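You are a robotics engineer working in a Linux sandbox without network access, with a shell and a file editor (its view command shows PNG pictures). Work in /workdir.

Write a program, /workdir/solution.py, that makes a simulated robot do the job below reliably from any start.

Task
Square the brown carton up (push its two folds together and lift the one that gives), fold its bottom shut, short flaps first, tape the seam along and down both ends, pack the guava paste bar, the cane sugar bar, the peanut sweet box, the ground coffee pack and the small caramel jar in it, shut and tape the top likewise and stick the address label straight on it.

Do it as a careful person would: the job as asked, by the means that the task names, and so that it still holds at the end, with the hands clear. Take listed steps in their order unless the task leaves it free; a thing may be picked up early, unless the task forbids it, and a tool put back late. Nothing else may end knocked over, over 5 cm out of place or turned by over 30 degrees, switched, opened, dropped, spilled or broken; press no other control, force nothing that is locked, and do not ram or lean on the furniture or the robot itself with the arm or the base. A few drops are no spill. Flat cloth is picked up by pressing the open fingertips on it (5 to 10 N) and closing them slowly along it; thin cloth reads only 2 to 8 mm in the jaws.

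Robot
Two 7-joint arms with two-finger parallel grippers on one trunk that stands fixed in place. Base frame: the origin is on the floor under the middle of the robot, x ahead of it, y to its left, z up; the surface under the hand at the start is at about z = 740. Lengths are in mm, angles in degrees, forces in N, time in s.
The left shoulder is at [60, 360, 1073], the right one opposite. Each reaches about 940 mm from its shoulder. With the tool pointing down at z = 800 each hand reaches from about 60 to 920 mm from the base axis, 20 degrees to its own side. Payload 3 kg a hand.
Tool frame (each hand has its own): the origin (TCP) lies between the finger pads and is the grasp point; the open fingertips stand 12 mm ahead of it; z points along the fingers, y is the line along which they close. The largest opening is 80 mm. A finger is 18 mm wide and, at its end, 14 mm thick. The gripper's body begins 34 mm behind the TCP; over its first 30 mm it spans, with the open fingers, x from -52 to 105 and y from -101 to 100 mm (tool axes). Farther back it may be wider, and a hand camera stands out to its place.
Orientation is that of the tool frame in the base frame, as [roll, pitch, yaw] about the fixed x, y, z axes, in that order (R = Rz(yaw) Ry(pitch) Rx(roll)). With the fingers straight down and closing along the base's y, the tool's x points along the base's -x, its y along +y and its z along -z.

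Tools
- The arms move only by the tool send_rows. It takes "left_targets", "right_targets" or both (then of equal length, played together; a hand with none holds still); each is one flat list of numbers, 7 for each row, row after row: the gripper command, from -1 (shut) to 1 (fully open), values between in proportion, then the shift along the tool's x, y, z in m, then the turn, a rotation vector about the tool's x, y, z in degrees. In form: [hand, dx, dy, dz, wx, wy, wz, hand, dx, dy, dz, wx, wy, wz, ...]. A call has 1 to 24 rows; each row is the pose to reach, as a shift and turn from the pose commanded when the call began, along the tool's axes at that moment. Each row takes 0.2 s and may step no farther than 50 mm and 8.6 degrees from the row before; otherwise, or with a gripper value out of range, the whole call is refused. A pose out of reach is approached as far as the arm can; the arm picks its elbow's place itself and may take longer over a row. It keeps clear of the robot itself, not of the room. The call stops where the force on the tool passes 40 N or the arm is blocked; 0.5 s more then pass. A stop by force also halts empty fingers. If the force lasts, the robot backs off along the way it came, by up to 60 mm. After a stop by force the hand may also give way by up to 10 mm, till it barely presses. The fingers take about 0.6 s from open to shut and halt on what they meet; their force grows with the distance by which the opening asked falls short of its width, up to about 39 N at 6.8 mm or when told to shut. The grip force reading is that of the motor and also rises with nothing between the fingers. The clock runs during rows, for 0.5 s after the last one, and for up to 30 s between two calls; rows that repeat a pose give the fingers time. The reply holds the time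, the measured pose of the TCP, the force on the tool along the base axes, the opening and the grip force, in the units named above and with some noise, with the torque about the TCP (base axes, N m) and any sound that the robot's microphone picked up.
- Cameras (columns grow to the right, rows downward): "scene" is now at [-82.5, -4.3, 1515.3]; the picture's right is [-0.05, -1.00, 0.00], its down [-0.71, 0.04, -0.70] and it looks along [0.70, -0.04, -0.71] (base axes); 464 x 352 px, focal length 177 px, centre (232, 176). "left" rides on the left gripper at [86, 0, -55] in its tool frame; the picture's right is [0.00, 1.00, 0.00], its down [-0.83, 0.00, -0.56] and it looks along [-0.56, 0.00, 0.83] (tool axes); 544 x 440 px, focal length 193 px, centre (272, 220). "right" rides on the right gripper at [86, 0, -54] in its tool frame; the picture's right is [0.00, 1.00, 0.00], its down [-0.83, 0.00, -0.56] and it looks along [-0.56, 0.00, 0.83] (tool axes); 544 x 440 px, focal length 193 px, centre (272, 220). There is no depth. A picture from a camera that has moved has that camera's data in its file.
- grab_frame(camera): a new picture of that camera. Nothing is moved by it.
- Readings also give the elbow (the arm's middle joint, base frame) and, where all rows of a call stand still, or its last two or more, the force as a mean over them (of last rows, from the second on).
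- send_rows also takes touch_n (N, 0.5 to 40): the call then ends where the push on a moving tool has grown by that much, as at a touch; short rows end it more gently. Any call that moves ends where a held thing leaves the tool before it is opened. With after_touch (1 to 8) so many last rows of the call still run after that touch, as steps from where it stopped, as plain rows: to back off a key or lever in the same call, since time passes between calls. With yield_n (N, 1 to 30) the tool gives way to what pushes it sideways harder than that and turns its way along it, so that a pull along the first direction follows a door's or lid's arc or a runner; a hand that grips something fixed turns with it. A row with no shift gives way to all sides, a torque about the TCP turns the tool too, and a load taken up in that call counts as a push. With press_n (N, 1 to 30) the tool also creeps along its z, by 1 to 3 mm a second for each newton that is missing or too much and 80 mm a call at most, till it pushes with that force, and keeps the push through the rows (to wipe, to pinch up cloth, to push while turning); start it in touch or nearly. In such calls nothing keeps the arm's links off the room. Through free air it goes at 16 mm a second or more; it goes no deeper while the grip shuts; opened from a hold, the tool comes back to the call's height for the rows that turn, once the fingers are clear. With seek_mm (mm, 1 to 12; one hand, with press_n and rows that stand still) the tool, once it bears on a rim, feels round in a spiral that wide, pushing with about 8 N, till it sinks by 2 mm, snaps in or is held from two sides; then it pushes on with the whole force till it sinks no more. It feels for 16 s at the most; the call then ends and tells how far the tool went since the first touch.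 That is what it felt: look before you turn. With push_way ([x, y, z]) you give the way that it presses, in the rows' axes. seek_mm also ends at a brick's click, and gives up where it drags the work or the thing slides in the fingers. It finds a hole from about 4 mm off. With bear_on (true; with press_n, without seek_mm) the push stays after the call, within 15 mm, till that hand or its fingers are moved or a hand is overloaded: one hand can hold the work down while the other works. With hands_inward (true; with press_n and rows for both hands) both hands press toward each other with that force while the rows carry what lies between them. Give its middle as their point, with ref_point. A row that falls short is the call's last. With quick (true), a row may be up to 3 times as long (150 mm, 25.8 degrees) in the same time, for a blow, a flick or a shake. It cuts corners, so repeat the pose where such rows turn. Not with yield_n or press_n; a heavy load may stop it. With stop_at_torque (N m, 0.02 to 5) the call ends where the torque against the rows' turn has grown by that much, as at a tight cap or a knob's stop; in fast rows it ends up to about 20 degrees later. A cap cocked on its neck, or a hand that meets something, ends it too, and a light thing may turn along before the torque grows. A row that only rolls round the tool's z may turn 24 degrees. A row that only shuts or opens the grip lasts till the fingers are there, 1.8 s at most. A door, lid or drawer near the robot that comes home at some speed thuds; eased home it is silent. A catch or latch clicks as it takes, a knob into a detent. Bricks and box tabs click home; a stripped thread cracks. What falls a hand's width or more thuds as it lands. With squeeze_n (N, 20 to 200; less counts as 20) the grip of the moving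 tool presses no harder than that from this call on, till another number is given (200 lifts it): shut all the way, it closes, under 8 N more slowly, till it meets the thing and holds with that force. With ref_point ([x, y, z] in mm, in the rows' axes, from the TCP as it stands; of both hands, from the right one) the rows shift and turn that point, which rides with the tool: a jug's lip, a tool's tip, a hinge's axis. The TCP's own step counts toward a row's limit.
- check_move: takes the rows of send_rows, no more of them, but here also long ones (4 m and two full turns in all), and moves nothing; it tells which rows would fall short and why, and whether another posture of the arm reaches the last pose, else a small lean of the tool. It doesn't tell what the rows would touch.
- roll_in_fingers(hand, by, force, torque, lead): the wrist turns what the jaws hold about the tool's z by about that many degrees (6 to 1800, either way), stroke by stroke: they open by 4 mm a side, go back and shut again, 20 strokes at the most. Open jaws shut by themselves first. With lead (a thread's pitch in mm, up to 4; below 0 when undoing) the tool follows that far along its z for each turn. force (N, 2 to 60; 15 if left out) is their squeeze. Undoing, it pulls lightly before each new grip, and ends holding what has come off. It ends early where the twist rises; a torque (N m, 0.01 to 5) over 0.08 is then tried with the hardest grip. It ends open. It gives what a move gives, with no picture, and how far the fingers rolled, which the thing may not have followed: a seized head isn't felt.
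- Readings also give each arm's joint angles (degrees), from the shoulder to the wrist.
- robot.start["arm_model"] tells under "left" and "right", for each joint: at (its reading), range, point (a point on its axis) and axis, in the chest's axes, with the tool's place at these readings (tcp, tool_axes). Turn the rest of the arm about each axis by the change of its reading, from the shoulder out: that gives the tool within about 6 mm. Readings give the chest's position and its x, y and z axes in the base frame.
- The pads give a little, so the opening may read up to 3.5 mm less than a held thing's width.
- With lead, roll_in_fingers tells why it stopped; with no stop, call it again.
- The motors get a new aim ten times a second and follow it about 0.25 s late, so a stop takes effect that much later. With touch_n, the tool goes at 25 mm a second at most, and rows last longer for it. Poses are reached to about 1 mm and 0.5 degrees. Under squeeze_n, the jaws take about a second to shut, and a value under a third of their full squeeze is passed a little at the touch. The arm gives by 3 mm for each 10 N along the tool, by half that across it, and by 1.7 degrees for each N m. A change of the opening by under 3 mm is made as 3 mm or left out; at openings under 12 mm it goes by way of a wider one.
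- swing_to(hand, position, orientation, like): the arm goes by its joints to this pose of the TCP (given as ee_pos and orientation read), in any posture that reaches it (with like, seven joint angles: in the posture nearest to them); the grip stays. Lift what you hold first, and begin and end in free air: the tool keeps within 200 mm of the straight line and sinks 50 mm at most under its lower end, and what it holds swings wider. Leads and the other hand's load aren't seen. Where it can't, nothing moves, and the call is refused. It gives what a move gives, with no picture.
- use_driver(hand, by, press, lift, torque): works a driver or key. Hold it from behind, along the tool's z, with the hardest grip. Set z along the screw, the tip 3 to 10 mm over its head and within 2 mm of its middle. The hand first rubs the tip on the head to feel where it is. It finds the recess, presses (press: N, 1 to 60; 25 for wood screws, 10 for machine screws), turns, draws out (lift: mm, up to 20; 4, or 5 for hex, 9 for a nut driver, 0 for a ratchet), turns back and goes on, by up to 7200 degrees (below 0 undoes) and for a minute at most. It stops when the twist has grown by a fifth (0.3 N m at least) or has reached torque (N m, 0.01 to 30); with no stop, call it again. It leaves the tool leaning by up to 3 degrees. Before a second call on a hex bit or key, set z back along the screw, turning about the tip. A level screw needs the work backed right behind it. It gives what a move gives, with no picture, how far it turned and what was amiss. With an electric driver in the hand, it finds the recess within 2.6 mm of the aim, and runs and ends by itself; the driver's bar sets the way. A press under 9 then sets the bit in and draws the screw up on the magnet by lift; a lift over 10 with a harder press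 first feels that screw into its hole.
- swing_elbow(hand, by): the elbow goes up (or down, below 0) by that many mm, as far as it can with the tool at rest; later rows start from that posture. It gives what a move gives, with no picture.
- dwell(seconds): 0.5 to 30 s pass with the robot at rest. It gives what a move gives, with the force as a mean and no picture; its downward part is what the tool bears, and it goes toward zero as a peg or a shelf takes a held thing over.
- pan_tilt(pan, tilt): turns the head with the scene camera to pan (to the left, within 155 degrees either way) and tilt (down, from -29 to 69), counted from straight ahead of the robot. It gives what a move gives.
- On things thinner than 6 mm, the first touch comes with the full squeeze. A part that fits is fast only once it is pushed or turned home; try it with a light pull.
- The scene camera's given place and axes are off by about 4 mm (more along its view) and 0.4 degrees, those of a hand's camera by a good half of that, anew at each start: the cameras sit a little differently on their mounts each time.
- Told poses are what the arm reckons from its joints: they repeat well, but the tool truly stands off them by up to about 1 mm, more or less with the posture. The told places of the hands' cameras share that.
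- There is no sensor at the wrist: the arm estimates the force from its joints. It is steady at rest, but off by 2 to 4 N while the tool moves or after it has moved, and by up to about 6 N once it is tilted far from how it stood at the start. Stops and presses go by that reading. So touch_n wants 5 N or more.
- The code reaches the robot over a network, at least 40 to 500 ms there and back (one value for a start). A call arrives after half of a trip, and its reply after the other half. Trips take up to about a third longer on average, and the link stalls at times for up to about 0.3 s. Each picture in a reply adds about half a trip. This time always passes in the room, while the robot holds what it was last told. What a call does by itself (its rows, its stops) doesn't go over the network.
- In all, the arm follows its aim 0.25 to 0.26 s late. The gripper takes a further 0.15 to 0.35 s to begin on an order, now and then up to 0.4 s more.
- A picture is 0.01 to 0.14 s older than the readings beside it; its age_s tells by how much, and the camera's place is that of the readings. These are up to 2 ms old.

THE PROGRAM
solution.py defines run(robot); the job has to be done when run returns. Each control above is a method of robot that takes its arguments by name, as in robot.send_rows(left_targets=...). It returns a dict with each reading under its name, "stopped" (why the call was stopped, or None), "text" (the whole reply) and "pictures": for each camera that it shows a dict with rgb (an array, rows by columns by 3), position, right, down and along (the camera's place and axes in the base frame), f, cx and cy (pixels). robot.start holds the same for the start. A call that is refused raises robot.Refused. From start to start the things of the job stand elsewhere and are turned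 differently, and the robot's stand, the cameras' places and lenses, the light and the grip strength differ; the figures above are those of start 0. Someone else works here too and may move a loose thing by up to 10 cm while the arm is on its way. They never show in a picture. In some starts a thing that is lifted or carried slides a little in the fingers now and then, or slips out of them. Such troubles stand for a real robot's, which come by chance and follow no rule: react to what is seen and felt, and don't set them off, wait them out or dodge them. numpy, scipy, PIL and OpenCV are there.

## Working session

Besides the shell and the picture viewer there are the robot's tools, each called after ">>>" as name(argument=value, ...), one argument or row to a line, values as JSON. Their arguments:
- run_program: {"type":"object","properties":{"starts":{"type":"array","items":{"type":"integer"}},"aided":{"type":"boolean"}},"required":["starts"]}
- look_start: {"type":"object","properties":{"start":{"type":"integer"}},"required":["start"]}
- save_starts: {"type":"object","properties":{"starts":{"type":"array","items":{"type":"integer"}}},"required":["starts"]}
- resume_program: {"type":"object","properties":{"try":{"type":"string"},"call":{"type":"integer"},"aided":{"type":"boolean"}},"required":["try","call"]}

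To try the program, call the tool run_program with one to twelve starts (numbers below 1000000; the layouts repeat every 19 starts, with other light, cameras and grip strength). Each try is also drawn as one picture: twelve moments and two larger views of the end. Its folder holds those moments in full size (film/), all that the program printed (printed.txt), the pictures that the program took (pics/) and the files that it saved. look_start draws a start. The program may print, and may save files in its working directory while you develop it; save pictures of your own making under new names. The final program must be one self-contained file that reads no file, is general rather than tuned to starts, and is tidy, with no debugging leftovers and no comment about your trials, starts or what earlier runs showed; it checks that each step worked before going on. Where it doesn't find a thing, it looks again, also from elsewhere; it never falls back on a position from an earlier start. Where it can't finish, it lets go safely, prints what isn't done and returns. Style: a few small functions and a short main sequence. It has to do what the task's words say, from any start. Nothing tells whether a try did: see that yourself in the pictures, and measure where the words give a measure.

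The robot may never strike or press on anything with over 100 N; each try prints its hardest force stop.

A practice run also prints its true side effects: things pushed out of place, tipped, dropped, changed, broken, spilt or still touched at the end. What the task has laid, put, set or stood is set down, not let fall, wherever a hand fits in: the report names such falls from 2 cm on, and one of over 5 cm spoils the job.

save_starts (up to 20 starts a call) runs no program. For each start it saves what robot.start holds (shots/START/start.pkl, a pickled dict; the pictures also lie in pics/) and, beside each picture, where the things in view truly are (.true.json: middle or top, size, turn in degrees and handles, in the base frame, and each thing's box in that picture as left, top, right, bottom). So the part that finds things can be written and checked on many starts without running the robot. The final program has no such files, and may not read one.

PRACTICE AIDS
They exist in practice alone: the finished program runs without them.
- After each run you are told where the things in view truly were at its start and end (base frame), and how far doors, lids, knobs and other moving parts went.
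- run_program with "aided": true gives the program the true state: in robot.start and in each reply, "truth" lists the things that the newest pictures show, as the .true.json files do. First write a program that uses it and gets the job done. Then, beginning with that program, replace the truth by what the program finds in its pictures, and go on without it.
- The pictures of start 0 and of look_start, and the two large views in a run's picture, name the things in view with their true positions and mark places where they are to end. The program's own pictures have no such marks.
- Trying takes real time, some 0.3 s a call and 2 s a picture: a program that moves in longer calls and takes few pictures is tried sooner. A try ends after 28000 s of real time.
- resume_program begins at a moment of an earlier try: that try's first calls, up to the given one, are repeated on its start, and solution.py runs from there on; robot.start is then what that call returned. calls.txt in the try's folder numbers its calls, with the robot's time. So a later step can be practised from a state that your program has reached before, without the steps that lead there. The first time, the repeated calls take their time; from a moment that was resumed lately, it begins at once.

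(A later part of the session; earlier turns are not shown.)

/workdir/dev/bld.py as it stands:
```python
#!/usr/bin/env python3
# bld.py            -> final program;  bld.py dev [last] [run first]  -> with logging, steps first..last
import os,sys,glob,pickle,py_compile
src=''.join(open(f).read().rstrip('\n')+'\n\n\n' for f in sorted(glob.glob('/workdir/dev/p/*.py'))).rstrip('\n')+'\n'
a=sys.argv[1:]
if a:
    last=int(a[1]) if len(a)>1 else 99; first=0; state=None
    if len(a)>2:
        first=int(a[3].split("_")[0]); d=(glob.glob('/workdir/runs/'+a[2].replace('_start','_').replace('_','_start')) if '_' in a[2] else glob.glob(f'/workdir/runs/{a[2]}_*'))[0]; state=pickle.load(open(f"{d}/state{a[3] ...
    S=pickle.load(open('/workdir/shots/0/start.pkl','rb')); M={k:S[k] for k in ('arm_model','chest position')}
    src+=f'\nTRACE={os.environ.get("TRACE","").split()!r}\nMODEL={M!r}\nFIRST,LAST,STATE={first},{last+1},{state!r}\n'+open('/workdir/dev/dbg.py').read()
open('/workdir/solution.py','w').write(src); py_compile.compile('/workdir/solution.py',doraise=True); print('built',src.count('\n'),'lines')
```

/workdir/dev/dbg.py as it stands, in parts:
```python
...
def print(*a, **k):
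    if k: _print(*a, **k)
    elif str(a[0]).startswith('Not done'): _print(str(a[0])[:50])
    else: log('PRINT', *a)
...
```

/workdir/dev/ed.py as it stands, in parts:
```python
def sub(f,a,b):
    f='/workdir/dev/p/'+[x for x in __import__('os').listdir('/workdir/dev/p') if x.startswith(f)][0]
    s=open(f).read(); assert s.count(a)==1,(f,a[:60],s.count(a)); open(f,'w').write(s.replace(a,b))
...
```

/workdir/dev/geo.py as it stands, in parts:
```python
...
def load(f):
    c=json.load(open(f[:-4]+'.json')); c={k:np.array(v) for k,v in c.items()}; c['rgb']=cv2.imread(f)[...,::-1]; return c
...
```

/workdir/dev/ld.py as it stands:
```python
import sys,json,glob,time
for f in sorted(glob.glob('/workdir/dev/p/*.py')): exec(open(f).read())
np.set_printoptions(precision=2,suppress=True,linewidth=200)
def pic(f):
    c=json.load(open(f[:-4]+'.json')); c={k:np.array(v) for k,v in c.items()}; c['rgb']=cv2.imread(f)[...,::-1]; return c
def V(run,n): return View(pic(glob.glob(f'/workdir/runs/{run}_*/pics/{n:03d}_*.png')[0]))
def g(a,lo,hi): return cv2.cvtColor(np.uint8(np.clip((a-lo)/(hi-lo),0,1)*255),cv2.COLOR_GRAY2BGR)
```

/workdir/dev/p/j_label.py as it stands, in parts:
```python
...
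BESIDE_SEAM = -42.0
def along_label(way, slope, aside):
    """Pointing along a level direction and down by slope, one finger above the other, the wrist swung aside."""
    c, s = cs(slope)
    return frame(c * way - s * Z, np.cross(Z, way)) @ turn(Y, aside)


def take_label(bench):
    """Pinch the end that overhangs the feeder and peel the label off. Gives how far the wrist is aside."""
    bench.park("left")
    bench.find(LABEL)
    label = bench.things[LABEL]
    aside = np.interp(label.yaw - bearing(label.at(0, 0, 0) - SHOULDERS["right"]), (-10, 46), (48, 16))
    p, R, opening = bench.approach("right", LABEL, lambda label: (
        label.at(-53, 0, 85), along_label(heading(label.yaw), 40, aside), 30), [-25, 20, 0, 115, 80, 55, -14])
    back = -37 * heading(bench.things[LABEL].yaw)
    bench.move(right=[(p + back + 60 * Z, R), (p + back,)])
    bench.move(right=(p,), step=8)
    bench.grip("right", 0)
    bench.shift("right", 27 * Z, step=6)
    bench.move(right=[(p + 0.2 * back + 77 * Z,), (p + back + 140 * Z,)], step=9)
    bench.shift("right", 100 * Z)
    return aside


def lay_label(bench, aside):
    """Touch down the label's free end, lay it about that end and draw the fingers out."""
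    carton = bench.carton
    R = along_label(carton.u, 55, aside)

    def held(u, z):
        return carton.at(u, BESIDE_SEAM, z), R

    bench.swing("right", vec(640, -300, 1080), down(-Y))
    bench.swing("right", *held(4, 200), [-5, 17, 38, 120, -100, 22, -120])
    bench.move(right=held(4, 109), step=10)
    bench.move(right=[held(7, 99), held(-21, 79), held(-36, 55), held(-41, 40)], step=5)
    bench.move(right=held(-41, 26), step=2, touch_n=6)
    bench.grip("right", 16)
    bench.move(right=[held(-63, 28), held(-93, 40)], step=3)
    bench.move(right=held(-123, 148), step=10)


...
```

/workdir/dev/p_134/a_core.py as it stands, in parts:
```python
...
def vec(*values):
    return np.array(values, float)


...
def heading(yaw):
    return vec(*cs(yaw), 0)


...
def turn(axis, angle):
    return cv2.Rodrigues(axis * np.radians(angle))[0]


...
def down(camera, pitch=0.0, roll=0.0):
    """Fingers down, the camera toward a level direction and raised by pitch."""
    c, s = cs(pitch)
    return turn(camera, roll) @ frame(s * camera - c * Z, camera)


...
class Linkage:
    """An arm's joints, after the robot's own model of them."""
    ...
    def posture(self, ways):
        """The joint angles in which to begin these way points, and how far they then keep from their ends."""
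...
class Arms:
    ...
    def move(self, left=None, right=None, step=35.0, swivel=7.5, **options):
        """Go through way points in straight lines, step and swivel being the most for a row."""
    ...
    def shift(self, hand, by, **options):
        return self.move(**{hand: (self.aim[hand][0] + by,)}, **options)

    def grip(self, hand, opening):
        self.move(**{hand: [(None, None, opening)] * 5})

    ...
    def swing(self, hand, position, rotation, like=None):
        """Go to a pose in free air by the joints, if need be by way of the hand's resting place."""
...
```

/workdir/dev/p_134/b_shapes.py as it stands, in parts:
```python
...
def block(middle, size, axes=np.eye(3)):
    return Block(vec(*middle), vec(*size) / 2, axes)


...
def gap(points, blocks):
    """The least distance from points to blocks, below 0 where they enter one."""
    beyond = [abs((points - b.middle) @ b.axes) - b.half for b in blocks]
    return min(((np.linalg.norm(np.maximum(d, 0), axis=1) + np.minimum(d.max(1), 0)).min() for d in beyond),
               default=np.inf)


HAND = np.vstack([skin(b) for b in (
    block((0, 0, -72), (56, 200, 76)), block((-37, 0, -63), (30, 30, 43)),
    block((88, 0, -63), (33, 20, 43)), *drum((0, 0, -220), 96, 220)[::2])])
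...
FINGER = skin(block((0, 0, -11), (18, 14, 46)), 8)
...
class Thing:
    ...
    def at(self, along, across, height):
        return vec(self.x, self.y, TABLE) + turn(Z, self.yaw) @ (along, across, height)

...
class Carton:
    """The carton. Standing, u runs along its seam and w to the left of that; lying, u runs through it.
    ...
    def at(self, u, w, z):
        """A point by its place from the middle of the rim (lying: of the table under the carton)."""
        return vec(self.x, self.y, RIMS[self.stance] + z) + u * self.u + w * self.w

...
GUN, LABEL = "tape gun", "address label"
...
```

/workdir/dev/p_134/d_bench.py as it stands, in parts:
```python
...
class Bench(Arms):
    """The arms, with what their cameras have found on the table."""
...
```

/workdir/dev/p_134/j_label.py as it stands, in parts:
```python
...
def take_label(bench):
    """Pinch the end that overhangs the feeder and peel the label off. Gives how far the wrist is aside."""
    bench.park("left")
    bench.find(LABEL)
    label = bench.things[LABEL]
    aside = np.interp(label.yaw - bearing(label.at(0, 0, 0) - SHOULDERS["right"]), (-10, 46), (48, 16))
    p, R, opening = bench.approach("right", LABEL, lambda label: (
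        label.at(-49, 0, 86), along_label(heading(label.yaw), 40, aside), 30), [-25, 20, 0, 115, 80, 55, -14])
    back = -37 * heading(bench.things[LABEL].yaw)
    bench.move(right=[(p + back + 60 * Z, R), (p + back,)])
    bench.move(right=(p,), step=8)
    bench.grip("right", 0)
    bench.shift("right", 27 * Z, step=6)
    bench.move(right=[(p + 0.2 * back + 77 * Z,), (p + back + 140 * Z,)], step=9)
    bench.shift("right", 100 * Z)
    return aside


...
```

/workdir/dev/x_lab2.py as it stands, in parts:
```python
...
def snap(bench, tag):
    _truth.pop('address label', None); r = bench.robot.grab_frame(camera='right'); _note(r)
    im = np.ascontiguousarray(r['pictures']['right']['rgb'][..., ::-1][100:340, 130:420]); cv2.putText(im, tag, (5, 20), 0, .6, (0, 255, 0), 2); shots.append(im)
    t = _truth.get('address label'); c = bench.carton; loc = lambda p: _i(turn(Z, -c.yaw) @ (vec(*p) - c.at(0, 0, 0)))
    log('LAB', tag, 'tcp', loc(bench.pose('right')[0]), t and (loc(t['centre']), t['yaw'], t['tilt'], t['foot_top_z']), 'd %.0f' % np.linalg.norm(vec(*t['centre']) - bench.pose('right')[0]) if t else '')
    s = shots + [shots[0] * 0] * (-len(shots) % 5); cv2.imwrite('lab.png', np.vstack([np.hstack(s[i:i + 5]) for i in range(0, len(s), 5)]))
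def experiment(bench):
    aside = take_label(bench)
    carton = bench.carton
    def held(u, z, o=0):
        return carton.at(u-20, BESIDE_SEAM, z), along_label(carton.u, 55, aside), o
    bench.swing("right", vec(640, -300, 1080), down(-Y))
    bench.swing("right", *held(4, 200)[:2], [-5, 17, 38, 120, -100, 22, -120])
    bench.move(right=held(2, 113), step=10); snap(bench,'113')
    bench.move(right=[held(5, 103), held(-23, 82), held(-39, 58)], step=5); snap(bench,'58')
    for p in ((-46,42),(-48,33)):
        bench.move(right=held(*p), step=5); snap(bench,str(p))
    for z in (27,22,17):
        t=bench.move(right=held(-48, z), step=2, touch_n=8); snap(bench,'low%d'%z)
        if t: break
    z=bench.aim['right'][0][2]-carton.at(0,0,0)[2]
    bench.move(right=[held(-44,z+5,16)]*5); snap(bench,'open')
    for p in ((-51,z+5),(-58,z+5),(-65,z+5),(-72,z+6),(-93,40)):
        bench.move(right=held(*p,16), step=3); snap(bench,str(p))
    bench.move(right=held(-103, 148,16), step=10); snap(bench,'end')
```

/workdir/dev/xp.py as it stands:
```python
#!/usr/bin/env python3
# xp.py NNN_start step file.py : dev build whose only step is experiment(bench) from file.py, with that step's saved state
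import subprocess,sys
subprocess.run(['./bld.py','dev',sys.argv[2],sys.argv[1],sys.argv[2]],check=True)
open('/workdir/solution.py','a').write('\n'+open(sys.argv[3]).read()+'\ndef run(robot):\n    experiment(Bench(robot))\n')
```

>>> resume_program(
  try="134_start138",
  call=543,
  aided=true,
)

```text
start 138: the program ran to its end; ended at 1137 s after 38 calls; force stops 0; side effects: none; picture: runs/138_start138/film.png
truly, at the start (base frame, mm): brown carton middle [708.0, 8.0, 742.0], turned -80.0 degrees; guava paste bar middle [644.0, 219.0, 756.0], turned -94.0 degrees; brown carton inside top [664.0, 0.0, 828.0], turned -80.0 degrees; cane sugar bar middle [749.0, 217.0, 754.0], turned 169.0 degrees; peanut sweet box middle [934.0, 243.0, 757.0], turned -67.0 degrees; ground coffee pack middle [765.0, 371.0, 759.0], turned -84.0 degrees; small caramel jar middle [865.0, 455.0, 770.0], turned -39.0 degrees; address label middle [665.0, -553.0, 815.0], turned -117.0 degrees; brown carton back bottom flap middle [645.0, -176.0, 752.0], turned to 0.0 degrees (shut 90.0, open 0.0); brown carton back wall middle [737.0, -159.0, 752.0], turned to 178.0 degrees (shut 90.0, open 0.0); brown carton front bottom flap middle [615.0, -8.0, 742.0], turned to 0.0 degrees (shut 90.0, open 0.0); red tape gun middle [766.0, -328.0, 769.0], turned -9.0 degrees; brown carton left bottom flap middle [613.0, 27.0, 749.0], turned to 0.0 degrees (shut 90.0, open 0.0); brown carton back top flap middle [830.0, -143.0, 752.0], turned to 0.0 degrees (shut 90.0, open 0.0); brown carton left wall middle [701.0, 43.0, 749.0], turned to 2.0 degrees (shut 90.0, open 0.0); brown carton front top flap middle [800.0, 25.0, 742.0], turned to 0.0 degrees (shut 90.0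, open 0.0)
truly, at the end (base frame, mm): brown carton middle [565.0, -95.0, 792.0], turned 137.0 degrees; address label middle [581.0, -41.0, 845.0], turned -134.0 degrees; brown carton right top flap middle [566.0, 26.0, 839.0], turned to 89.9 degrees (shut 90.0, open 0.0); brown carton front top flap middle [594.0, -63.0, 843.0], turned to 90.2 degrees (shut 90.0, open 0.0); brown carton right wall middle [534.0, 54.0, 792.0], turned to 87.8 degrees (shut 90.0, open 0.0); brown carton back top flap middle [650.0, 4.0, 843.0], turned to 90.2 degrees (shut 90.0, open 0.0); brown carton back wall middle [680.0, 36.0, 792.0], turned to 92.2 degrees (shut 90.0, open 0.0); brown carton back bottom flap middle [650.0, 4.0, 742.0], turned to 90.0 degrees (shut 90.0, open 0.0)
truly, parts that move: brown carton back bottom flap turns from 90 (shut) to 0 (open) degrees: 0 at the start, 0 to 90 on the way, 90 at the end; brown carton back wall turns from 90 (shut) to 0 (open) degrees: 178 at the start, 92.2 to 178 on the way, 92.2 at the end; brown carton front bottom flap turns from 90 (shut) to 0 (open) degrees: 0 at the start, 0 to 0 on the way, 0 at the end; brown carton left bottom flap turns from 90 (shut) to 0 (open) degrees: 0 at the start, 0 to 0 on the way, 0 at the end; brown carton back top flap turns from 90 (shut) to 0 (open) degrees: 0 at the start, 0 to 90.3 on the way, 90.2 at the end; brown carton left wall turns from 90 (shut) to 0 (open) degrees: 2 at the start, 2 to 87.8 on the way, 87.8 at the end; brown carton front top flap turns from 90 (shut) to 0 (open) degrees: 0 at the start, 0 to 90.2 on the way, 90.2 at the end; brown carton right top flap turns from 90 (shut) to 0 (open) degrees: 90 at the start, 89.9 to 90 on the way, 89.9 at the end
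```

```bash
cd /workdir/dev; grep -E "LAB|FIT|^\[|experiment r|grip r" ../runs/138_start138/log.txt | cut -c1-120
```

```text
FIT 546 address  1.00 668 -553 -27 | err 3.2 0.0 -0.4 tilt 0
FIT 549 address  0.99 664 -554 -27 | err -0.8 -0.5 0.0 tilt 0
  552 t1101 take_label>grip r[615 -529 831] F[-10 8 14] w4.1
  558 t1117 experiment r[584 -45 956] F[0 4 1] w0.3
LAB 113 tcp [-19 -42 113] ('[11 -40 61]', -134.0, 63, [854.0, 954.0]) d 60
  560 t1121 experiment r[555 -18 901] F[1 4 0] w0.3
LAB 58 tcp [-59 -42 58] ('[-11 -39 29]', -133.0, 27, [844.0, 899.0]) d 56
  562 t1123 experiment r[551 -14 885] F[2 2 0] w0.3
LAB (-46, 42) tcp [-64 -42 42] ('[-14 -39 20]', -133.0, 7, [844.0, 882.0]) d 55
  564 t1124 experiment r[549 -12 878] F[0 0 5] w0.3
LAB (-48, 33) tcp [-67 -42 35] ('[-18 -40 17]', -134.0, 26, [844.0, 876.0]) d 52
  566 t1125 experiment r[548 -12 878] F[-2 0 4] w0.3 stopped in row 3 (right hand): the force on the tool changed by as 
LAB low27 tcp [-68 -43 35] ('[-18 -40 17]', -133.0, 15, [844.0, 876.0]) d 54
  568 t1127 experiment r[552 -14 882] F[0 2 -1] w16.3
LAB open tcp [-64 -41 39] ('[-20 -40 19]', -134.0, 19, [845.0, 880.0]) d 49
  570 t1128 experiment r[546 -9 882] F[0 2 -1] w16.3
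LAB (-51, np.float64(40.200000000000045)) tcp [-71 -42 39] ('[-21 -40 17]', -134.0, 16, [845.0, 875.0]) d 55
  572 t1129 experiment r[541 -4 882] F[0 3 -1] w16.3
LAB (-58, np.float64(40.200000000000045)) tcp [-78 -42 39] ('[-22 -40 13]', -134.0, 11, [845.0, 868.0]) d 62
  574 t1131 experiment r[536 0 882] F[0 2 -1] w16.3
LAB (-65, np.float64(40.200000000000045)) tcp [-85 -42 39] ('[-24 -41 2]', -134.0, 0, [845.0, 845.0]) d 71
  576 t1132 experiment r[532 6 884] F[0 3 0] w16.3
LAB (-72, np.float64(41.200000000000045)) tcp [-92 -41 40] ('[-24 -41 2]', -134.0, 0, [845.0, 845.0]) d 78
  578 t1134 experiment r[516 20 883] F[0 3 1] w16.3
LAB (-93, 40) tcp [-113 -42 40] ('[-24 -41 2]', -134.0, 0, [845.0, 845.0]) d 97
  580 t1137 experiment r[510 26 991] F[0 3 -1] w16.3
LAB end tcp [-122 -41 148] ('[-24 -41 2]', -134.0, 0, [845.0, 845.0]) d 175
```

```bash
cd /workdir/dev; cat > t52.py <<'E'
from ld import *
import pickle
from scipy.spatial import cKDTree
S=pickle.load(open('/workdir/shots/0/start.pkl','rb'))
L=Linkage(S,'left'); Rr=Linkage(S,'right'); Rr.low,Rr.high=np.transpose(S['arm_model']['right']['range'])
pts=lambda p,R,o: np.vstack([HAND,FINGER+(o/2+7)*Y,FINGER-(o/2+7)*Y])@R.T+p
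res=[]
cs_=(Carton(640,-35,-46,'upright'),Carton(626,70,-39,'upright'))
c=cs_[0]
for W in (42,-42):
  T=cKDTree(np.vstack([pts(c.at(-45,W,32),along_label(c.u,55,a),16) for a in (16,32,48)]))
  top=[block(c.at(0,0,-50),(248,177,100),turn(Z,c.yaw))]
  for u,dw,yaw,pitch,roll in product((25,42),(0,22),range(0,360,15),(-30,-15,0,15,30,45),(0,-12,12)):
    R=down(heading(c.yaw+yaw),pitch,roll); p=c.at(u,W+dw,13)
    P=pts(p,R,0); g=T.query(P)[0].min()
    if g<18 or gap(HAND@R.T+p,top)<6: continue
    m=min(L.posture([(k.at(u,W+dw,z),down(heading(k.yaw+yaw),pitch,roll)) for z in (150,13)])[1] for k in cs_)
    res.append((min(g,2*m),W,u,dw,yaw,pitch,roll,round(g),round(m)))
for W in (42,-42):
  for r in sorted([r for r in res if r[1]==W])[::-1][:10]: print(r)
E
python3 t52.py
```

```text
(-180, 42, 42, 22, 75, -30, 12, 21, -90)
(-180, 42, 42, 22, 60, -30, 12, 31, -90)
(-180, 42, 42, 22, 60, -30, 0, 20, -90)
(-180, 42, 42, 22, 60, -30, -12, 20, -90)
(-180, 42, 42, 22, 45, -30, 12, 29, -90)
(-180, 42, 42, 22, 45, -30, 0, 23, -90)
(-180, 42, 42, 22, 45, -30, -12, 23, -90)
(-180, 42, 42, 22, 30, -30, 12, 28, -90)
(-180, 42, 42, 22, 30, -30, 0, 26, -90)
(-180, 42, 42, 22, 30, -30, -12, 26, -90)
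(-180, -42, 42, 22, 15, -30, 12, 24, -90)
(-180, -42, 42, 22, 15, -30, 0, 27, -90)
(-180, -42, 42, 22, 15, -30, -12, 24, -90)
(-180, -42, 42, 22, 0, -30, 12, 20, -90)
(-180, -42, 42, 0, 15, -30, -12, 21, -90)
```

```bash
cd /workdir/dev; python3 - <<'E'
s=open('x_lab2.py').read()
i=s.index('def experiment')
s=s[:i]+'''def experiment(bench):
    ap = Bench.approach
    def f(self, hand, name, grasp, like=None):
        p, R, o = ap(self, hand, name, grasp, like)
        return p + 10 * heading(self.things[LABEL].yaw) + 2 * Z, R, o
    Bench.approach = f
    aside = take_label(bench)
    carton = bench.carton
    def held(u, z, o=0):
        return carton.at(u, BESIDE_SEAM, z), along_label(carton.u, 55, aside), o
    bench.swing("right", vec(640, -300, 1080), down(-Y))
    bench.swing("right", *held(4, 200)[:2], [-5, 17, 38, 120, -100, 22, -120])
    bench.move(right=held(4, 109), step=10)
    bench.move(right=[held(7, 99), held(-21, 79), held(-36, 55), held(-41, 40)], step=5)
    bench.move(right=held(-41, 26), step=2, touch_n=6); snap(bench,'low')
    bench.grip("right", 16); snap(bench,'open')
    for p in ((-46,35),(-51,33),(-56,31),(-63,28),(-73,32),(-93,40)):
        bench.move(right=held(*p,16), step=3); snap(bench,str(p))
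    bench.move(right=held(-123, 148,16), step=10); snap(bench,'end')
'''
open('x_lab2.py','w').write(s)
E
./xp.py 134_138 20 x_lab2.py
```

```text
resume 134_start138 call 543
built 1674 lines
```

>>> resume_program(
  try="134_start138",
  call=543,
  aided=true,
)

```text
start 138: the program crashed; ended at 1100 s after 9 calls; force stops 1, the hardest at 40 N; side effects: sweets label is still touched; picture: runs/139_start138/film.png
truly, at the start (base frame, mm): brown carton middle [708.0, 8.0, 742.0], turned -80.0 degrees; guava paste bar middle [644.0, 219.0, 756.0], turned -94.0 degrees; brown carton inside top [664.0, 0.0, 828.0], turned -80.0 degrees; cane sugar bar middle [749.0, 217.0, 754.0], turned 169.0 degrees; peanut sweet box middle [934.0, 243.0, 757.0], turned -67.0 degrees; ground coffee pack middle [765.0, 371.0, 759.0], turned -84.0 degrees; small caramel jar middle [865.0, 455.0, 770.0], turned -39.0 degrees; address label middle [665.0, -553.0, 815.0], turned -117.0 degrees; brown carton back bottom flap middle [645.0, -176.0, 752.0], turned to 0.0 degrees (shut 90.0, open 0.0); brown carton back wall middle [737.0, -159.0, 752.0], turned to 178.0 degrees (shut 90.0, open 0.0); brown carton front bottom flap middle [615.0, -8.0, 742.0], turned to 0.0 degrees (shut 90.0, open 0.0); red tape gun middle [766.0, -328.0, 769.0], turned -9.0 degrees; brown carton left bottom flap middle [613.0, 27.0, 749.0], turned to 0.0 degrees (shut 90.0, open 0.0); brown carton back top flap middle [830.0, -143.0, 752.0], turned to 0.0 degrees (shut 90.0, open 0.0); brown carton left wall middle [701.0, 43.0, 749.0], turned to 2.0 degrees (shut 90.0, open 0.0); brown carton front top flap middle [800.0, 25.0, 742.0], turned to 0.0 degrees (shut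 90.0, open 0.0)
truly, at the end (base frame, mm): brown carton middle [567.0, -96.0, 792.0], turned 137.0 degrees; address label middle [666.0, -554.0, 829.0], turned -117.0 degrees; label feeder middle [688.0, -565.0, 777.0], turned -117.0 degrees; red tape gun middle [765.0, -346.0, 769.0], turned -21.0 degrees; brown carton right top flap middle [568.0, 25.0, 839.0], turned to 90.0 degrees (shut 90.0, open 0.0); brown carton back top flap middle [652.0, 4.0, 843.0], turned to 90.3 degrees (shut 90.0, open 0.0); brown carton right wall middle [535.0, 53.0, 792.0], turned to 87.8 degrees (shut 90.0, open 0.0); brown carton back wall middle [681.0, 35.0, 792.0], turned to 92.2 degrees (shut 90.0, open 0.0)
truly, parts that move: brown carton back bottom flap turns from 90 (shut) to 0 (open) degrees: 0 at the start, 0 to 90 on the way, 90 at the end; brown carton back wall turns from 90 (shut) to 0 (open) degrees: 178 at the start, 92.2 to 178 on the way, 92.2 at the end; brown carton front bottom flap turns from 90 (shut) to 0 (open) degrees: 0 at the start, 0 to 0 on the way, 0 at the end; brown carton left bottom flap turns from 90 (shut) to 0 (open) degrees: 0 at the start, 0 to 0 on the way, 0 at the end; brown carton back top flap turns from 90 (shut) to 0 (open) degrees: 0 at the start, 0 to 90.3 on the way, 90.3 at the end; brown carton left wall turns from 90 (shut) to 0 (open) degrees: 2 at the start, 2 to 87.8 on the way, 87.8 at the end; brown carton front top flap turns from 90 (shut) to 0 (open) degrees: 0 at the start, 0 to 90.2 on the way, 90.2 at the end; brown carton right top flap turns from 90 (shut) to 0 (open) degrees: 90 at the start, 90 to 90 on the way, 90 at the end
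Traceback (most recent call last):
  File "solution.py", line 1704, in run
    experiment(Bench(robot))
    ~~~~~~~~~~^^^^^^^^^^^^^^
  File "solution.py", line 1689, in experiment
    aside = take_label(bench)
  File "solution.py", line 1448, in take_label
    bench.grip("right", 0)
    ~~~~~~~~~~^^^^^^^^^^^^
  File "solution.py", line 225, in grip
    self.move(**{hand: [(None, None, opening)] * 5})
    ~~~~~~~~~^^^^^^^^^^^^^^^^^^^^^^^^^^^^^^^^^^^^^^^
  File "solution.py", line 218, in move
    return any(self.play({hand: path[i:i + 24] for hand, path in paths.items()}, **options)
  File "solution.py", line 218, in <genexpr>
    return any(self.play({hand: path[i:i + 24] for hand, path in paths.items()}, **options)
               ~~~~~~~~~^^^^^^^^^^^^^^^^^^^^^^^^^^^^^^^^^^^^^^^^^^^^^^^^^^^^^^^^^^^^^^^^^^^
  File "solution.py", line 188, in play
    if self.call("send_rows", paths, **options):
       ~~~~~~~~~^^^^^^^^^^^^^^^^^^^^^^^^^^^^^^^
  File "solution.py", line 1590, in call
    try: return _call(self, tool, hands, **a)
                ~~~~~^^^^^^^^^^^^^^^^^^^^^^^^
  File "solution.py", line 176, in call
    require(not stopped, stopped)
    ~~~~~~~^^^^^^^^^^^^^^^^^^^^^^
  File "solution.py", line 30, in require
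    raise Failed(complaint)
<run_path>.Failed: stopped in row 1 (right hand): the force on the tool passed its limit at 40 N (the readings are from after the stop); the commanded pose is now the measured one
```

```bash
cd /workdir/dev; grep -E "LAB|FIT|^\[|experiment r|grip r" ../runs/139_start138/log.txt | cut -c1-120
```

```text
FIT 546 address  1.00 668 -553 -27 | err 3.5 0.0 -0.4 tilt 0
FIT 549 address  0.99 664 -554 -27 | err -1.5 -0.5 -0.2 tilt 0
  552 t1100 take_label>grip r[624 -533 835] F[4 2 19] w0.7 stopped in row 1 (right hand): the force on the tool passed i
```

```bash
cd /workdir/dev; sed -i 's/p + 10 \* heading(self.things\[LABEL\].yaw) + 2 \* Z/p + 10 * heading(self.things[LABEL].yaw) + 8 * Z/' x_lab2.py; ./xp.py 134_138 20 x_lab2.py
```

```text
resume 134_start138 call 543
built 1674 lines
```

>>> resume_program(
  try="134_start138",
  call=543,
  aided=true,
)

```text
start 138: the program ran to its end; ended at 1138 s after 34 calls; force stops 0; side effects: none; picture: runs/140_start138/film.png
truly, at the start (base frame, mm): brown carton middle [708.0, 8.0, 742.0], turned -80.0 degrees; guava paste bar middle [644.0, 219.0, 756.0], turned -94.0 degrees; brown carton inside top [664.0, 0.0, 828.0], turned -80.0 degrees; cane sugar bar middle [749.0, 217.0, 754.0], turned 169.0 degrees; peanut sweet box middle [934.0, 243.0, 757.0], turned -67.0 degrees; ground coffee pack middle [765.0, 371.0, 759.0], turned -84.0 degrees; small caramel jar middle [865.0, 455.0, 770.0], turned -39.0 degrees; address label middle [665.0, -553.0, 815.0], turned -117.0 degrees; brown carton back bottom flap middle [645.0, -176.0, 752.0], turned to 0.0 degrees (shut 90.0, open 0.0); brown carton back wall middle [737.0, -159.0, 752.0], turned to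 178.0 degrees (shut 90.0, open 0.0); brown carton front bottom flap middle [615.0, -8.0, 742.0], turned to 0.0 degrees (shut 90.0, open 0.0); red tape gun middle [766.0, -328.0, 769.0], turned -9.0 degrees; brown carton left bottom flap middle [613.0, 27.0, 749.0], turned to 0.0 degrees (shut 90.0, open 0.0); brown carton back top flap middle [830.0, -143.0, 752.0], turned to 0.0 degrees (shut 90.0, open 0.0); brown carton left wall middle [701.0, 43.0, 749.0], turned to 2.0 degrees (shut 90.0, open 0.0); brown carton front top flap middle [800.0, 25.0, 742.0], turned to 0.0 degrees (shut 90.0, open 0.0)
truly, at the end (base frame, mm): brown carton middle [567.0, -96.0, 792.0], turned 137.0 degrees; address label middle [595.0, -53.0, 845.0], turned -134.0 degrees; brown carton right top flap middle [568.0, 25.0, 839.0], turned to 89.9 degrees (shut 90.0, open 0.0); brown carton front top flap middle [596.0, -64.0, 843.0], turned to 90.2 degrees (shut 90.0, open 0.0); brown carton right wall middle [535.0, 53.0, 792.0], turned to 87.8 degrees (shut 90.0, open 0.0); brown carton back top flap middle [652.0, 4.0, 843.0], turned to 90.2 degrees (shut 90.0, open 0.0); brown carton back wall middle [681.0, 35.0, 792.0], turned to 92.2 degrees (shut 90.0, open 0.0); brown carton back bottom flap middle [652.0, 4.0, 742.0], turned to 90.0 degrees (shut 90.0, open 0.0)
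truly, parts that move: brown carton back bottom flap turns from 90 (shut) to 0 (open) degrees: 0 at the start, 0 to 90 on the way, 90 at the end; brown carton back wall turns from 90 (shut) to 0 (open) degrees: 178 at the start, 92.2 to 178 on the way, 92.2 at the end; brown carton front bottom flap turns from 90 (shut) to 0 (open) degrees: 0 at the start, 0 to 0 on the way, 0 at the end; brown carton left bottom flap turns from 90 (shut) to 0 (open) degrees: 0 at the start, 0 to 0 on the way, 0 at the end; brown carton back top flap turns from 90 (shut) to 0 (open) degrees: 0 at the start, 0 to 90.3 on the way, 90.2 at the end; brown carton left wall turns from 90 (shut) to 0 (open) degrees: 2 at the start, 2 to 87.8 on the way, 87.8 at the end; brown carton front top flap turns from 90 (shut) to 0 (open) degrees: 0 at the start, 0 to 90.2 on the way, 90.2 at the end; brown carton right top flap turns from 90 (shut) to 0 (open) degrees: 90 at the start, 89.9 to 90 on the way, 89.9 at the end
```

```bash
cd /workdir/dev; grep -E "LAB|FIT|^\[|experiment r|grip r" ../runs/140_start138/log.txt | cut -c1-120
```

```text
FIT 546 address  0.99 668 -553 -27 | err 3.0 0.0 -0.4 tilt 0
FIT 549 address  0.99 664 -553 -27 | err -1.2 0.0 0.2 tilt 0
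  552 t1101 take_label>grip r[625 -534 834] F[1 2 2] w0.3
  558 t1118 experiment r[600 -61 952] F[0 4 0] w0.3
  559 t1122 experiment r[568 -30 883] F[-1 3 0] w0.3
  560 t1124 experiment r[569 -31 881] F[0 3 0] w0.3 stopped in row 5 (right hand): the force on the tool changed by as m
LAB low tcp [-40 -42 38] ('[3 -40 23]', -134.0, 18, [844.0, 888.0]) d 45
  562 t1126 experiment>grip r[569 -30 881] F[-1 3 0] w16.3
LAB open tcp [-40 -42 38] ('[0 -40 21]', -134.0, 23, [844.0, 883.0]) d 44
  564 t1127 experiment r[564 -27 878] F[0 3 2] w16.3
LAB (-46, 35) tcp [-46 -42 35] ('[-2 -40 18]', -134.0, 18, [845.0, 877.0]) d 48
  566 t1128 experiment r[561 -23 875] F[0 4 -1] w16.3
LAB (-51, 33) tcp [-51 -42 32] ('[-3 -40 15]', -134.0, 14, [845.0, 871.0]) d 51
  568 t1129 experiment r[557 -20 874] F[0 4 -1] w16.3
LAB (-56, 31) tcp [-56 -42 31] ('[-4 -40 12]', -134.0, 10, [845.0, 866.0]) d 55
  570 t1130 experiment r[552 -15 871] F[0 3 0] w16.3
LAB (-63, 28) tcp [-63 -42 28] ('[-6 -40 7]', -134.0, 4, [845.0, 856.0]) d 61
  572 t1132 experiment r[545 -8 874] F[0 3 0] w16.3
LAB (-73, 32) tcp [-73 -42 31] ('[-6 -40 2]', -134.0, 0, [845.0, 846.0]) d 73
  574 t1134 experiment r[530 6 882] F[0 3 1] w16.3
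LAB (-93, 40) tcp [-93 -42 39] ('[-6 -40 2]', -134.0, 0, [845.0, 846.0]) d 95
  576 t1138 experiment r[507 26 990] F[0 3 0] w16.3
LAB end tcp [-124 -43 147] ('[-6 -40 2]', -134.0, 0, [845.0, 846.0]) d 187
```

```bash
cd /workdir/dev; cat ed.py; python3 - <<'E'
from ed import sub
sub('j_','label.at(-53, 0, 85)','label.at(-49, 0, 86)')
sub('j_','''    bench.grip("right", 0)
    bench.shift("right", 27 * Z, step=6)
    bench.move(right=[(p + 0.2 * back + 77 * Z,)''','''    bench.move(right=[(p + 9 * Z, R, 0)] * 6)
    bench.shift("right", 18 * Z, step=6)
    bench.move(right=[(p + 0.2 * back + 77 * Z,)''')
sub('j_','''    """Touch down the label's free end, lay it about that end and draw the fingers out."""''','''    """Touch down the label's free end and lay it about that end.

    The jaws then open wide, which takes the finger that it sticks to down to the carton and peels it off.
    """''')
sub('j_','''    def held(u, z):
        return carton.at(u, BESIDE_SEAM, z), R

    bench.swing("right", vec(640, -300, 1080), down(-Y))
    bench.swing("right", *held(4, 200), [-5, 17, 38, 120, -100, 22, -120])
    bench.move(right=held(4, 109), step=10)
    bench.move(right=[held(7, 99), held(-21, 79), held(-36, 55), held(-41, 40)], step=5)
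    bench.move(right=held(-41, 26), step=2, touch_n=6)
    bench.grip("right", 16)
    bench.move(right=[held(-63, 28), held(-93, 40)], step=3)
''','''    def held(u, z):
        return carton.at(u, BESIDE_SEAM, z), R

    bench.swing("right", vec(640, -300, 1080), down(-Y))
    bench.swing("right", *held(4, 200), [-5, 17, 38, 120, -100, 22, -120])
    bench.move(right=held(4, 109), step=10)
    bench.move(right=[held(7, 99), held(-21, 79), held(-36, 55), held(-39, 43)], step=5)
    bench.move(right=[(*held(0.37 * opening - 39, 43), opening) for opening in range(14, 71, 4)])
    bench.move(right=[held(-48, 43), held(-70, 55)], step=2.5)
''')
E
./bld.py dev 21 134_138 20
```

```text
def sub(f,a,b):
    f='/workdir/dev/p/'+[x for x in __import__('os').listdir('/workdir/dev/p') if x.startswith(f)][0]
    s=open(f).read(); assert s.count(a)==1,(f,a[:60],s.count(a)); open(f,'w').write(s.replace(a,b))
def fn(f,name,new):
    "replace top-level def/class"
    import re
    f='/workdir/dev/p/'+[x for x in __import__('os').listdir('/workdir/dev/p') if x.startswith(f)][0]
    s=open(f).read(); m=re.search(r'^(def|class) '+name+r'\b.*?(?=^\S|\Z)',s,re.S|re.M); assert m,name
    open(f,'w').write(s[:m.start()]+(new.strip('\n')+'\n\n\n' if new else '')+s[m.end():])
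resume 134_start138 call 543
built 1676 lines
```

>>> resume_program(
  try="134_start138",
  call=543,
  aided=true,
)

```text
start 138: the program ran to its end; ended at 1185 s after 60 calls; force stops 0; side effects: none; picture: runs/141_start138/film.png
truly, at the start (base frame, mm): brown carton middle [708.0, 8.0, 742.0], turned -80.0 degrees; guava paste bar middle [644.0, 219.0, 756.0], turned -94.0 degrees; brown carton inside top [664.0, 0.0, 828.0], turned -80.0 degrees; cane sugar bar middle [749.0, 217.0, 754.0], turned 169.0 degrees; peanut sweet box middle [934.0, 243.0, 757.0], turned -67.0 degrees; ground coffee pack middle [765.0, 371.0, 759.0], turned -84.0 degrees; small caramel jar middle [865.0, 455.0, 770.0], turned -39.0 degrees; address label middle [665.0, -553.0, 815.0], turned -117.0 degrees; brown carton back bottom flap middle [645.0, -176.0, 752.0], turned to 0.0 degrees (shut 90.0, open 0.0); brown carton back wall middle [737.0, -159.0, 752.0], turned to 178.0 degrees (shut 90.0, open 0.0); brown carton front bottom flap middle [615.0, -8.0, 742.0], turned to 0.0 degrees (shut 90.0, open 0.0); red tape gun middle [766.0, -328.0, 769.0], turned -9.0 degrees; brown carton left bottom flap middle [613.0, 27.0, 749.0], turned to 0.0 degrees (shut 90.0, open 0.0); brown carton back top flap middle [830.0, -143.0, 752.0], turned to 0.0 degrees (shut 90.0, open 0.0); brown carton left wall middle [701.0, 43.0, 749.0], turned to 2.0 degrees (shut 90.0, open 0.0); brown carton front top flap middle [800.0, 25.0, 742.0], turned to 0.0 degrees (shut 90.0, open 0.0)
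truly, at the end (base frame, mm): brown carton middle [567.0, -96.0, 792.0], turned 137.0 degrees; address label middle [606.0, -65.0, 845.0], turned -134.0 degrees; brown carton front top flap middle [596.0, -64.0, 843.0], turned to 90.2 degrees (shut 90.0, open 0.0); brown carton left top flap middle [680.0, -85.0, 839.0], turned to 89.9 degrees (shut 90.0, open 0.0); brown carton back top flap middle [652.0, 4.0, 843.0], turned to 90.1 degrees (shut 90.0, open 0.0); brown carton right top flap middle [568.0, 25.0, 839.0], turned to 89.9 degrees (shut 90.0, open 0.0); brown carton left wall middle [713.0, -114.0, 792.0], turned to 87.8 degrees (shut 90.0, open 0.0); brown carton back wall middle [681.0, 35.0, 792.0], turned to 92.2 degrees (shut 90.0, open 0.0); brown carton right wall middle [535.0, 53.0, 792.0], turned to 87.8 degrees (shut 90.0, open 0.0); brown carton back bottom flap middle [652.0, 4.0, 742.0], turned to 90.0 degrees (shut 90.0, open 0.0); red tape gun middle [765.0, -346.0, 769.0], turned -21.0 degrees
truly, parts that move: brown carton back bottom flap turns from 90 (shut) to 0 (open) degrees: 0 at the start, 0 to 90 on the way, 90 at the end; brown carton back wall turns from 90 (shut) to 0 (open) degrees: 178 at the start, 92.2 to 178 on the way, 92.2 at the end; brown carton front bottom flap turns from 90 (shut) to 0 (open) degrees: 0 at the start, 0 to 0 on the way, 0 at the end; brown carton left bottom flap turns from 90 (shut) to 0 (open) degrees: 0 at the start, 0 to 0 on the way, 0 at the end; brown carton back top flap turns from 90 (shut) to 0 (open) degrees: 0 at the start, 0 to 90.3 on the way, 90.1 at the end; brown carton left wall turns from 90 (shut) to 0 (open) degrees: 2 at the start, 2 to 87.8 on the way, 87.8 at the end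; brown carton front top flap turns from 90 (shut) to 0 (open) degrees: 0 at the start, 0 to 90.2 on the way, 90.2 at the end; brown carton right top flap turns from 90 (shut) to 0 (open) degrees: 90 at the start, 89.9 to 90 on the way, 89.9 at the end
```

```bash
cd /workdir/dev; grep -vE "press_label_on" ../runs/141_start138/log.txt | cut -c1-120
```

```text
STEP 20 lay the label on it n=543 t=1085
  544 t1088 park>swing l[620 330 1099] F[-2 1 0] w80.1 q[17 1 -14 113 0 66 3]
  545 t1091 lookouts>swing r[620 -330 1100] F[0 3 1] w40.0 q[8 1 -5 113 0 66 3]
FIT 546 address  1.00 668 -553 -27 | err 3.5 0.0 -0.4 tilt 0
  547 t1094 approach>swing r[521 -586 972] F[-1 4 -1] w40.0 q[-37 2 -3 142 92 57 -18]
  548 t1096 approach>approach r[521 -585 882] F[2 3 -1] w29.9
FIT 549 address  1.00 664 -554 -28 | err -0.8 -1.0 -0.6 tilt 0
FELT room addres 156
  550 t1097 place_label>take_label r[587 -514 826] F[0 2 1] w29.9
  551 t1099 place_label>take_label r[620 -531 826] F[0 2 -2] w29.9
  552 t1101 place_label>take_label r[621 -532 839] F[-3 5 10] w0.3
  553 t1102 place_label>take_label r[622 -532 853] F[2 3 -1] w0.3
  554 t1105 place_label>take_label r[589 -515 966] F[0 2 -1] w0.3
  555 t1106 place_label>take_label r[588 -515 1066] F[0 4 -1] w0.3
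  556 t1110 lay_label>swing r[640 -300 1080] F[1 2 -1] w0.3 q[-12 6 18 110 -2 64 -82]
  557 t1114 lay_label>swing r[601 -61 1043] F[1 3 -1] w0.3 q[-27 10 52 124 -126 11 -100]
  558 t1117 place_label>lay_label r[601 -61 951] F[1 4 1] w0.3
  559 t1121 place_label>lay_label r[569 -31 886] F[2 4 0] w0.3
  560 t1125 place_label>lay_label r[588 -49 887] F[-2 2 2] w70.0
  561 t1130 place_label>lay_label r[549 -12 898] F[0 4 0] w70.0
  562 t1131 place_label>lay_label r[548 -11 898] F[0 3 0] w70.0
  563 t1134 place_label>lay_label r[510 25 991] F[0 4 0] w70.0
FIT 564 address  0.99 606 -65 -44 | err 0.3 -0.2 -0.3 tilt 2
STEP 21 press the label on n=564 t=1134
FIT 603 address  1.00 608 -65 -44 | err 1.8 -0.2 -0.1 tilt 0
```

```bash
cd /workdir/dev; awk '/^STEP 7/{f=1} f' ../runs/134_start143/log.txt | cut -c1-170 | head -64; grep -o "red tape gun[^;]*" ../runs/134_start143/*.txt | head -3
```

```text
STEP 7 tape the bottom n=135 t=288
  136 t293 lookouts>swing r[620 -330 1100] F[-1 1 0] w50.2 q[-1 1 4 113 0 66 3]
FIT 137 tape gun 0.86 634 -388 2 | err 3.5 -1.0 -0.1 tilt 0
  138 t299 approach>swing r[621 -389 1006] F[0 1 0] w50.2 q[-4 1 1 132 3 32 -7]
  139 t300 approach>approach r[621 -388 916] F[0 0 0] w40.3
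FIT 140 tape gun 0.88 633 -388 2 | err 2.0 -1.0 0.2 tilt 0
FELT room tape g 12
  141 t302 hold_gun>take r[642 -388 829] F[0 2 0] w40.3
  142 t304 hold_gun>take r[653 -387 790] F[0 0 0] w40.3
  143 t307 take>grip r[653 -387 790] F[0 1 0] w21.8
  144 t309 lay_out_for_taping>shift_gun r[614 -382 790] F[1 1 1] w21.8
  145 t311 shift_gun>grip r[615 -382 791] F[1 1 2] w39.8
  146 t313 lay_out_for_taping>shift_gun r[614 -383 941] F[-1 1 -1] w39.8
  147 t316 tape_shut>swing l[679 134 1097] F[-1 0 1] w49.9 q[11 14 9 99 3 58 -28]
  148 t321 approach>swing r[588 -377 976] F[0 2 -1] w39.8 q[33 -2 -37 146 -22 10 -153]
  149 t322 approach>approach r[587 -376 885] F[0 1 1] w39.8
FIT 150 tape gun 0.85 589 -378 -10 | err -2.8 -0.5 0.2 tilt 0
FELT room tape g 14
  151 t324 hold_gun>take r[621 -385 806] F[-1 2 1] w39.8
  152 t326 hold_gun>take r[638 -387 769] F[0 1 1] w39.8
  153 t329 take>grip r[638 -387 769] F[1 2 1] w21.8
  154 t330 tape_shut>take_gun r[637 -386 799] F[-1 2 -4] w21.8
  155 t332 tape_shut>take_gun r[637 -386 929] F[1 1 -5] w21.8
  156 t336 tape_shut>tape_far_end r[749 -300 1053] F[-1 0 -1] w0.0 heard: thud stopped in row 16 (right hand): the held thing left the tool; the commanded pose is now the
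FAIL 7 tape the bottom Failed it slipped out of the fingers @ tape_shut>tape_far_end>move><genexpr>>play>call>call
    bbf=53 btf=2 fbf=36 ftf=1 lbf=88 lw=88 rbf=89
PRINT Trouble at 'tape the bottom': it slipped out of the fingers
  160 t339 let_go>grip r[749 -301 1052] F[-1 0 -1] w29.9
  161 t341 let_go>withdraw r[709 -304 1152] F[-1 -1 0] w29.9
  162 t343 let_go>withdraw r[620 -330 1153] F[0 1 0] w29.9
  163 t347 park>swing r[620 -330 1100] F[0 1 0] w29.9 q[-8 1 11 113 0 66 3]
  164 t348 let_go>grip l[679 134 1097] F[0 0 0] w49.9
  165 t350 let_go>withdraw l[641 148 1197] F[2 -1 0] w49.9
  166 t353 let_go>withdraw l[620 330 1197] F[0 -1 0] w49.9
  167 t355 park>swing l[620 330 1100] F[-1 0 1] w49.9 q[1 1 2 113 0 66 3]
  168 t358 measure_carton>swing l[600 200 1191] F[1 -1 -1] w49.9 q[5 -3 4 107 23 74 -86]
  169 t361 measure_carton>swing r[600 -240 1190] F[0 -1 0] w29.9 q[-5 -4 10 108 23 75 -91]
FIT 170 card 0.98 bottom up 618 -20 -46.6 c89 flaps [84 81 35 52] | true in [620 -24 921] yaw 134.0 bw [553 -80 876] bbf=53 btf=2 fbf=36 ftf=1 lbf=88 lw=88 rbf=89
STEP 7 tape the bottom n=171 t=361
  172 t367 lookouts>swing r[620 -330 1100] F[0 2 0] w29.9 q[-6 1 10 113 0 66 3]
FIT 173 tape gun 0.44 860 -360 50 | err -77.0 -114.0 161.0 tilt 176
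FIT 173 tape gun 0.78 934 -243 60 | err -2.5 2.8 171.1 tilt 176
FIT 173 tape gun 0.43 856 -354 46 | err -80.8 -108.0 157.0 tilt 176
FIT 173 tape gun 0.91 936 -246 -108 | err -1.5 -0.5 3.3 tilt 176
FIT 173 tape gun 0.98 941 -222 76 | err 4.0 24.0 -173.5 tilt 176
FIT 173 tape gun 0.91 936 -247 -108 | err -0.5 -1.0 3.2 tilt 176
  174 t367 approach>swing r[620 -330 1100] F[0 2 0] w29.9 q[-6 1 10 113 0 66 3]
  175 t380 swing>withdraw r[580 -332 1200] F[0 0 0] w29.9
  176 t381 swing>withdraw r[620 -330 1200] F[0 0 0] w29.9
  177 t382 approach>swing r[620 -330 1100] F[0 1 0] w29.9 q[-6 1 9 113 0 66 3]
  178 t382 approach>swing r[620 -330 1100] F[0 1 0] w29.9 q[-6 1 9 113 0 66 3]
FAIL 7 tape the bottom Refused it found no way there; nothing moved @ tape_shut>lay_out_for_taping>find_gun>turn_gun_over>shift_gun>hold_gun>approach>approach>swing>go>ca
    bbf=53 btf=2 fbf=36 ftf=1 lbf=88 lw=88 rbf=89
PRINT Trouble at 'tape the bottom': it found no way there; nothing moved
  182 t385 let_go>grip r[620 -330 1100] F[0 1 -1] w29.9
  183 t387 let_go>withdraw r[580 -332 1200] F[1 1 0] w29.9
  184 t388 let_go>withdraw r[620 -330 1200] F[0 1 0] w29.9
  185 t390 park>swing r[620 -330 1100] F[-1 1 0] w29.9 q[-5 1 8 113 0 66 3]
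  186 t392 let_go>grip l[600 200 1190] F[1 -2 0] w49.9
  187 t393 let_go>withdraw l[562 212 1199] F[1 -1 2] w49.9
  188 t395 let_go>withdraw l[620 330 1200] F[0 -2 0] w49.9
  189 t398 park>swing l[620 330 1100] F[-1 -1 -1] w49.9 q[3 1 0 113 0 66 3]
  190 t402 measure_carton>swing l[599 200 1190] F[2 0 1] w49.9 q[7 -3 3 107 23 74 -87]
  191 t405 measure_carton>swing r[600 -240 1190] F[0 0 -2] w29.9 q[-3 -4 8 108 23 75 -91]
```

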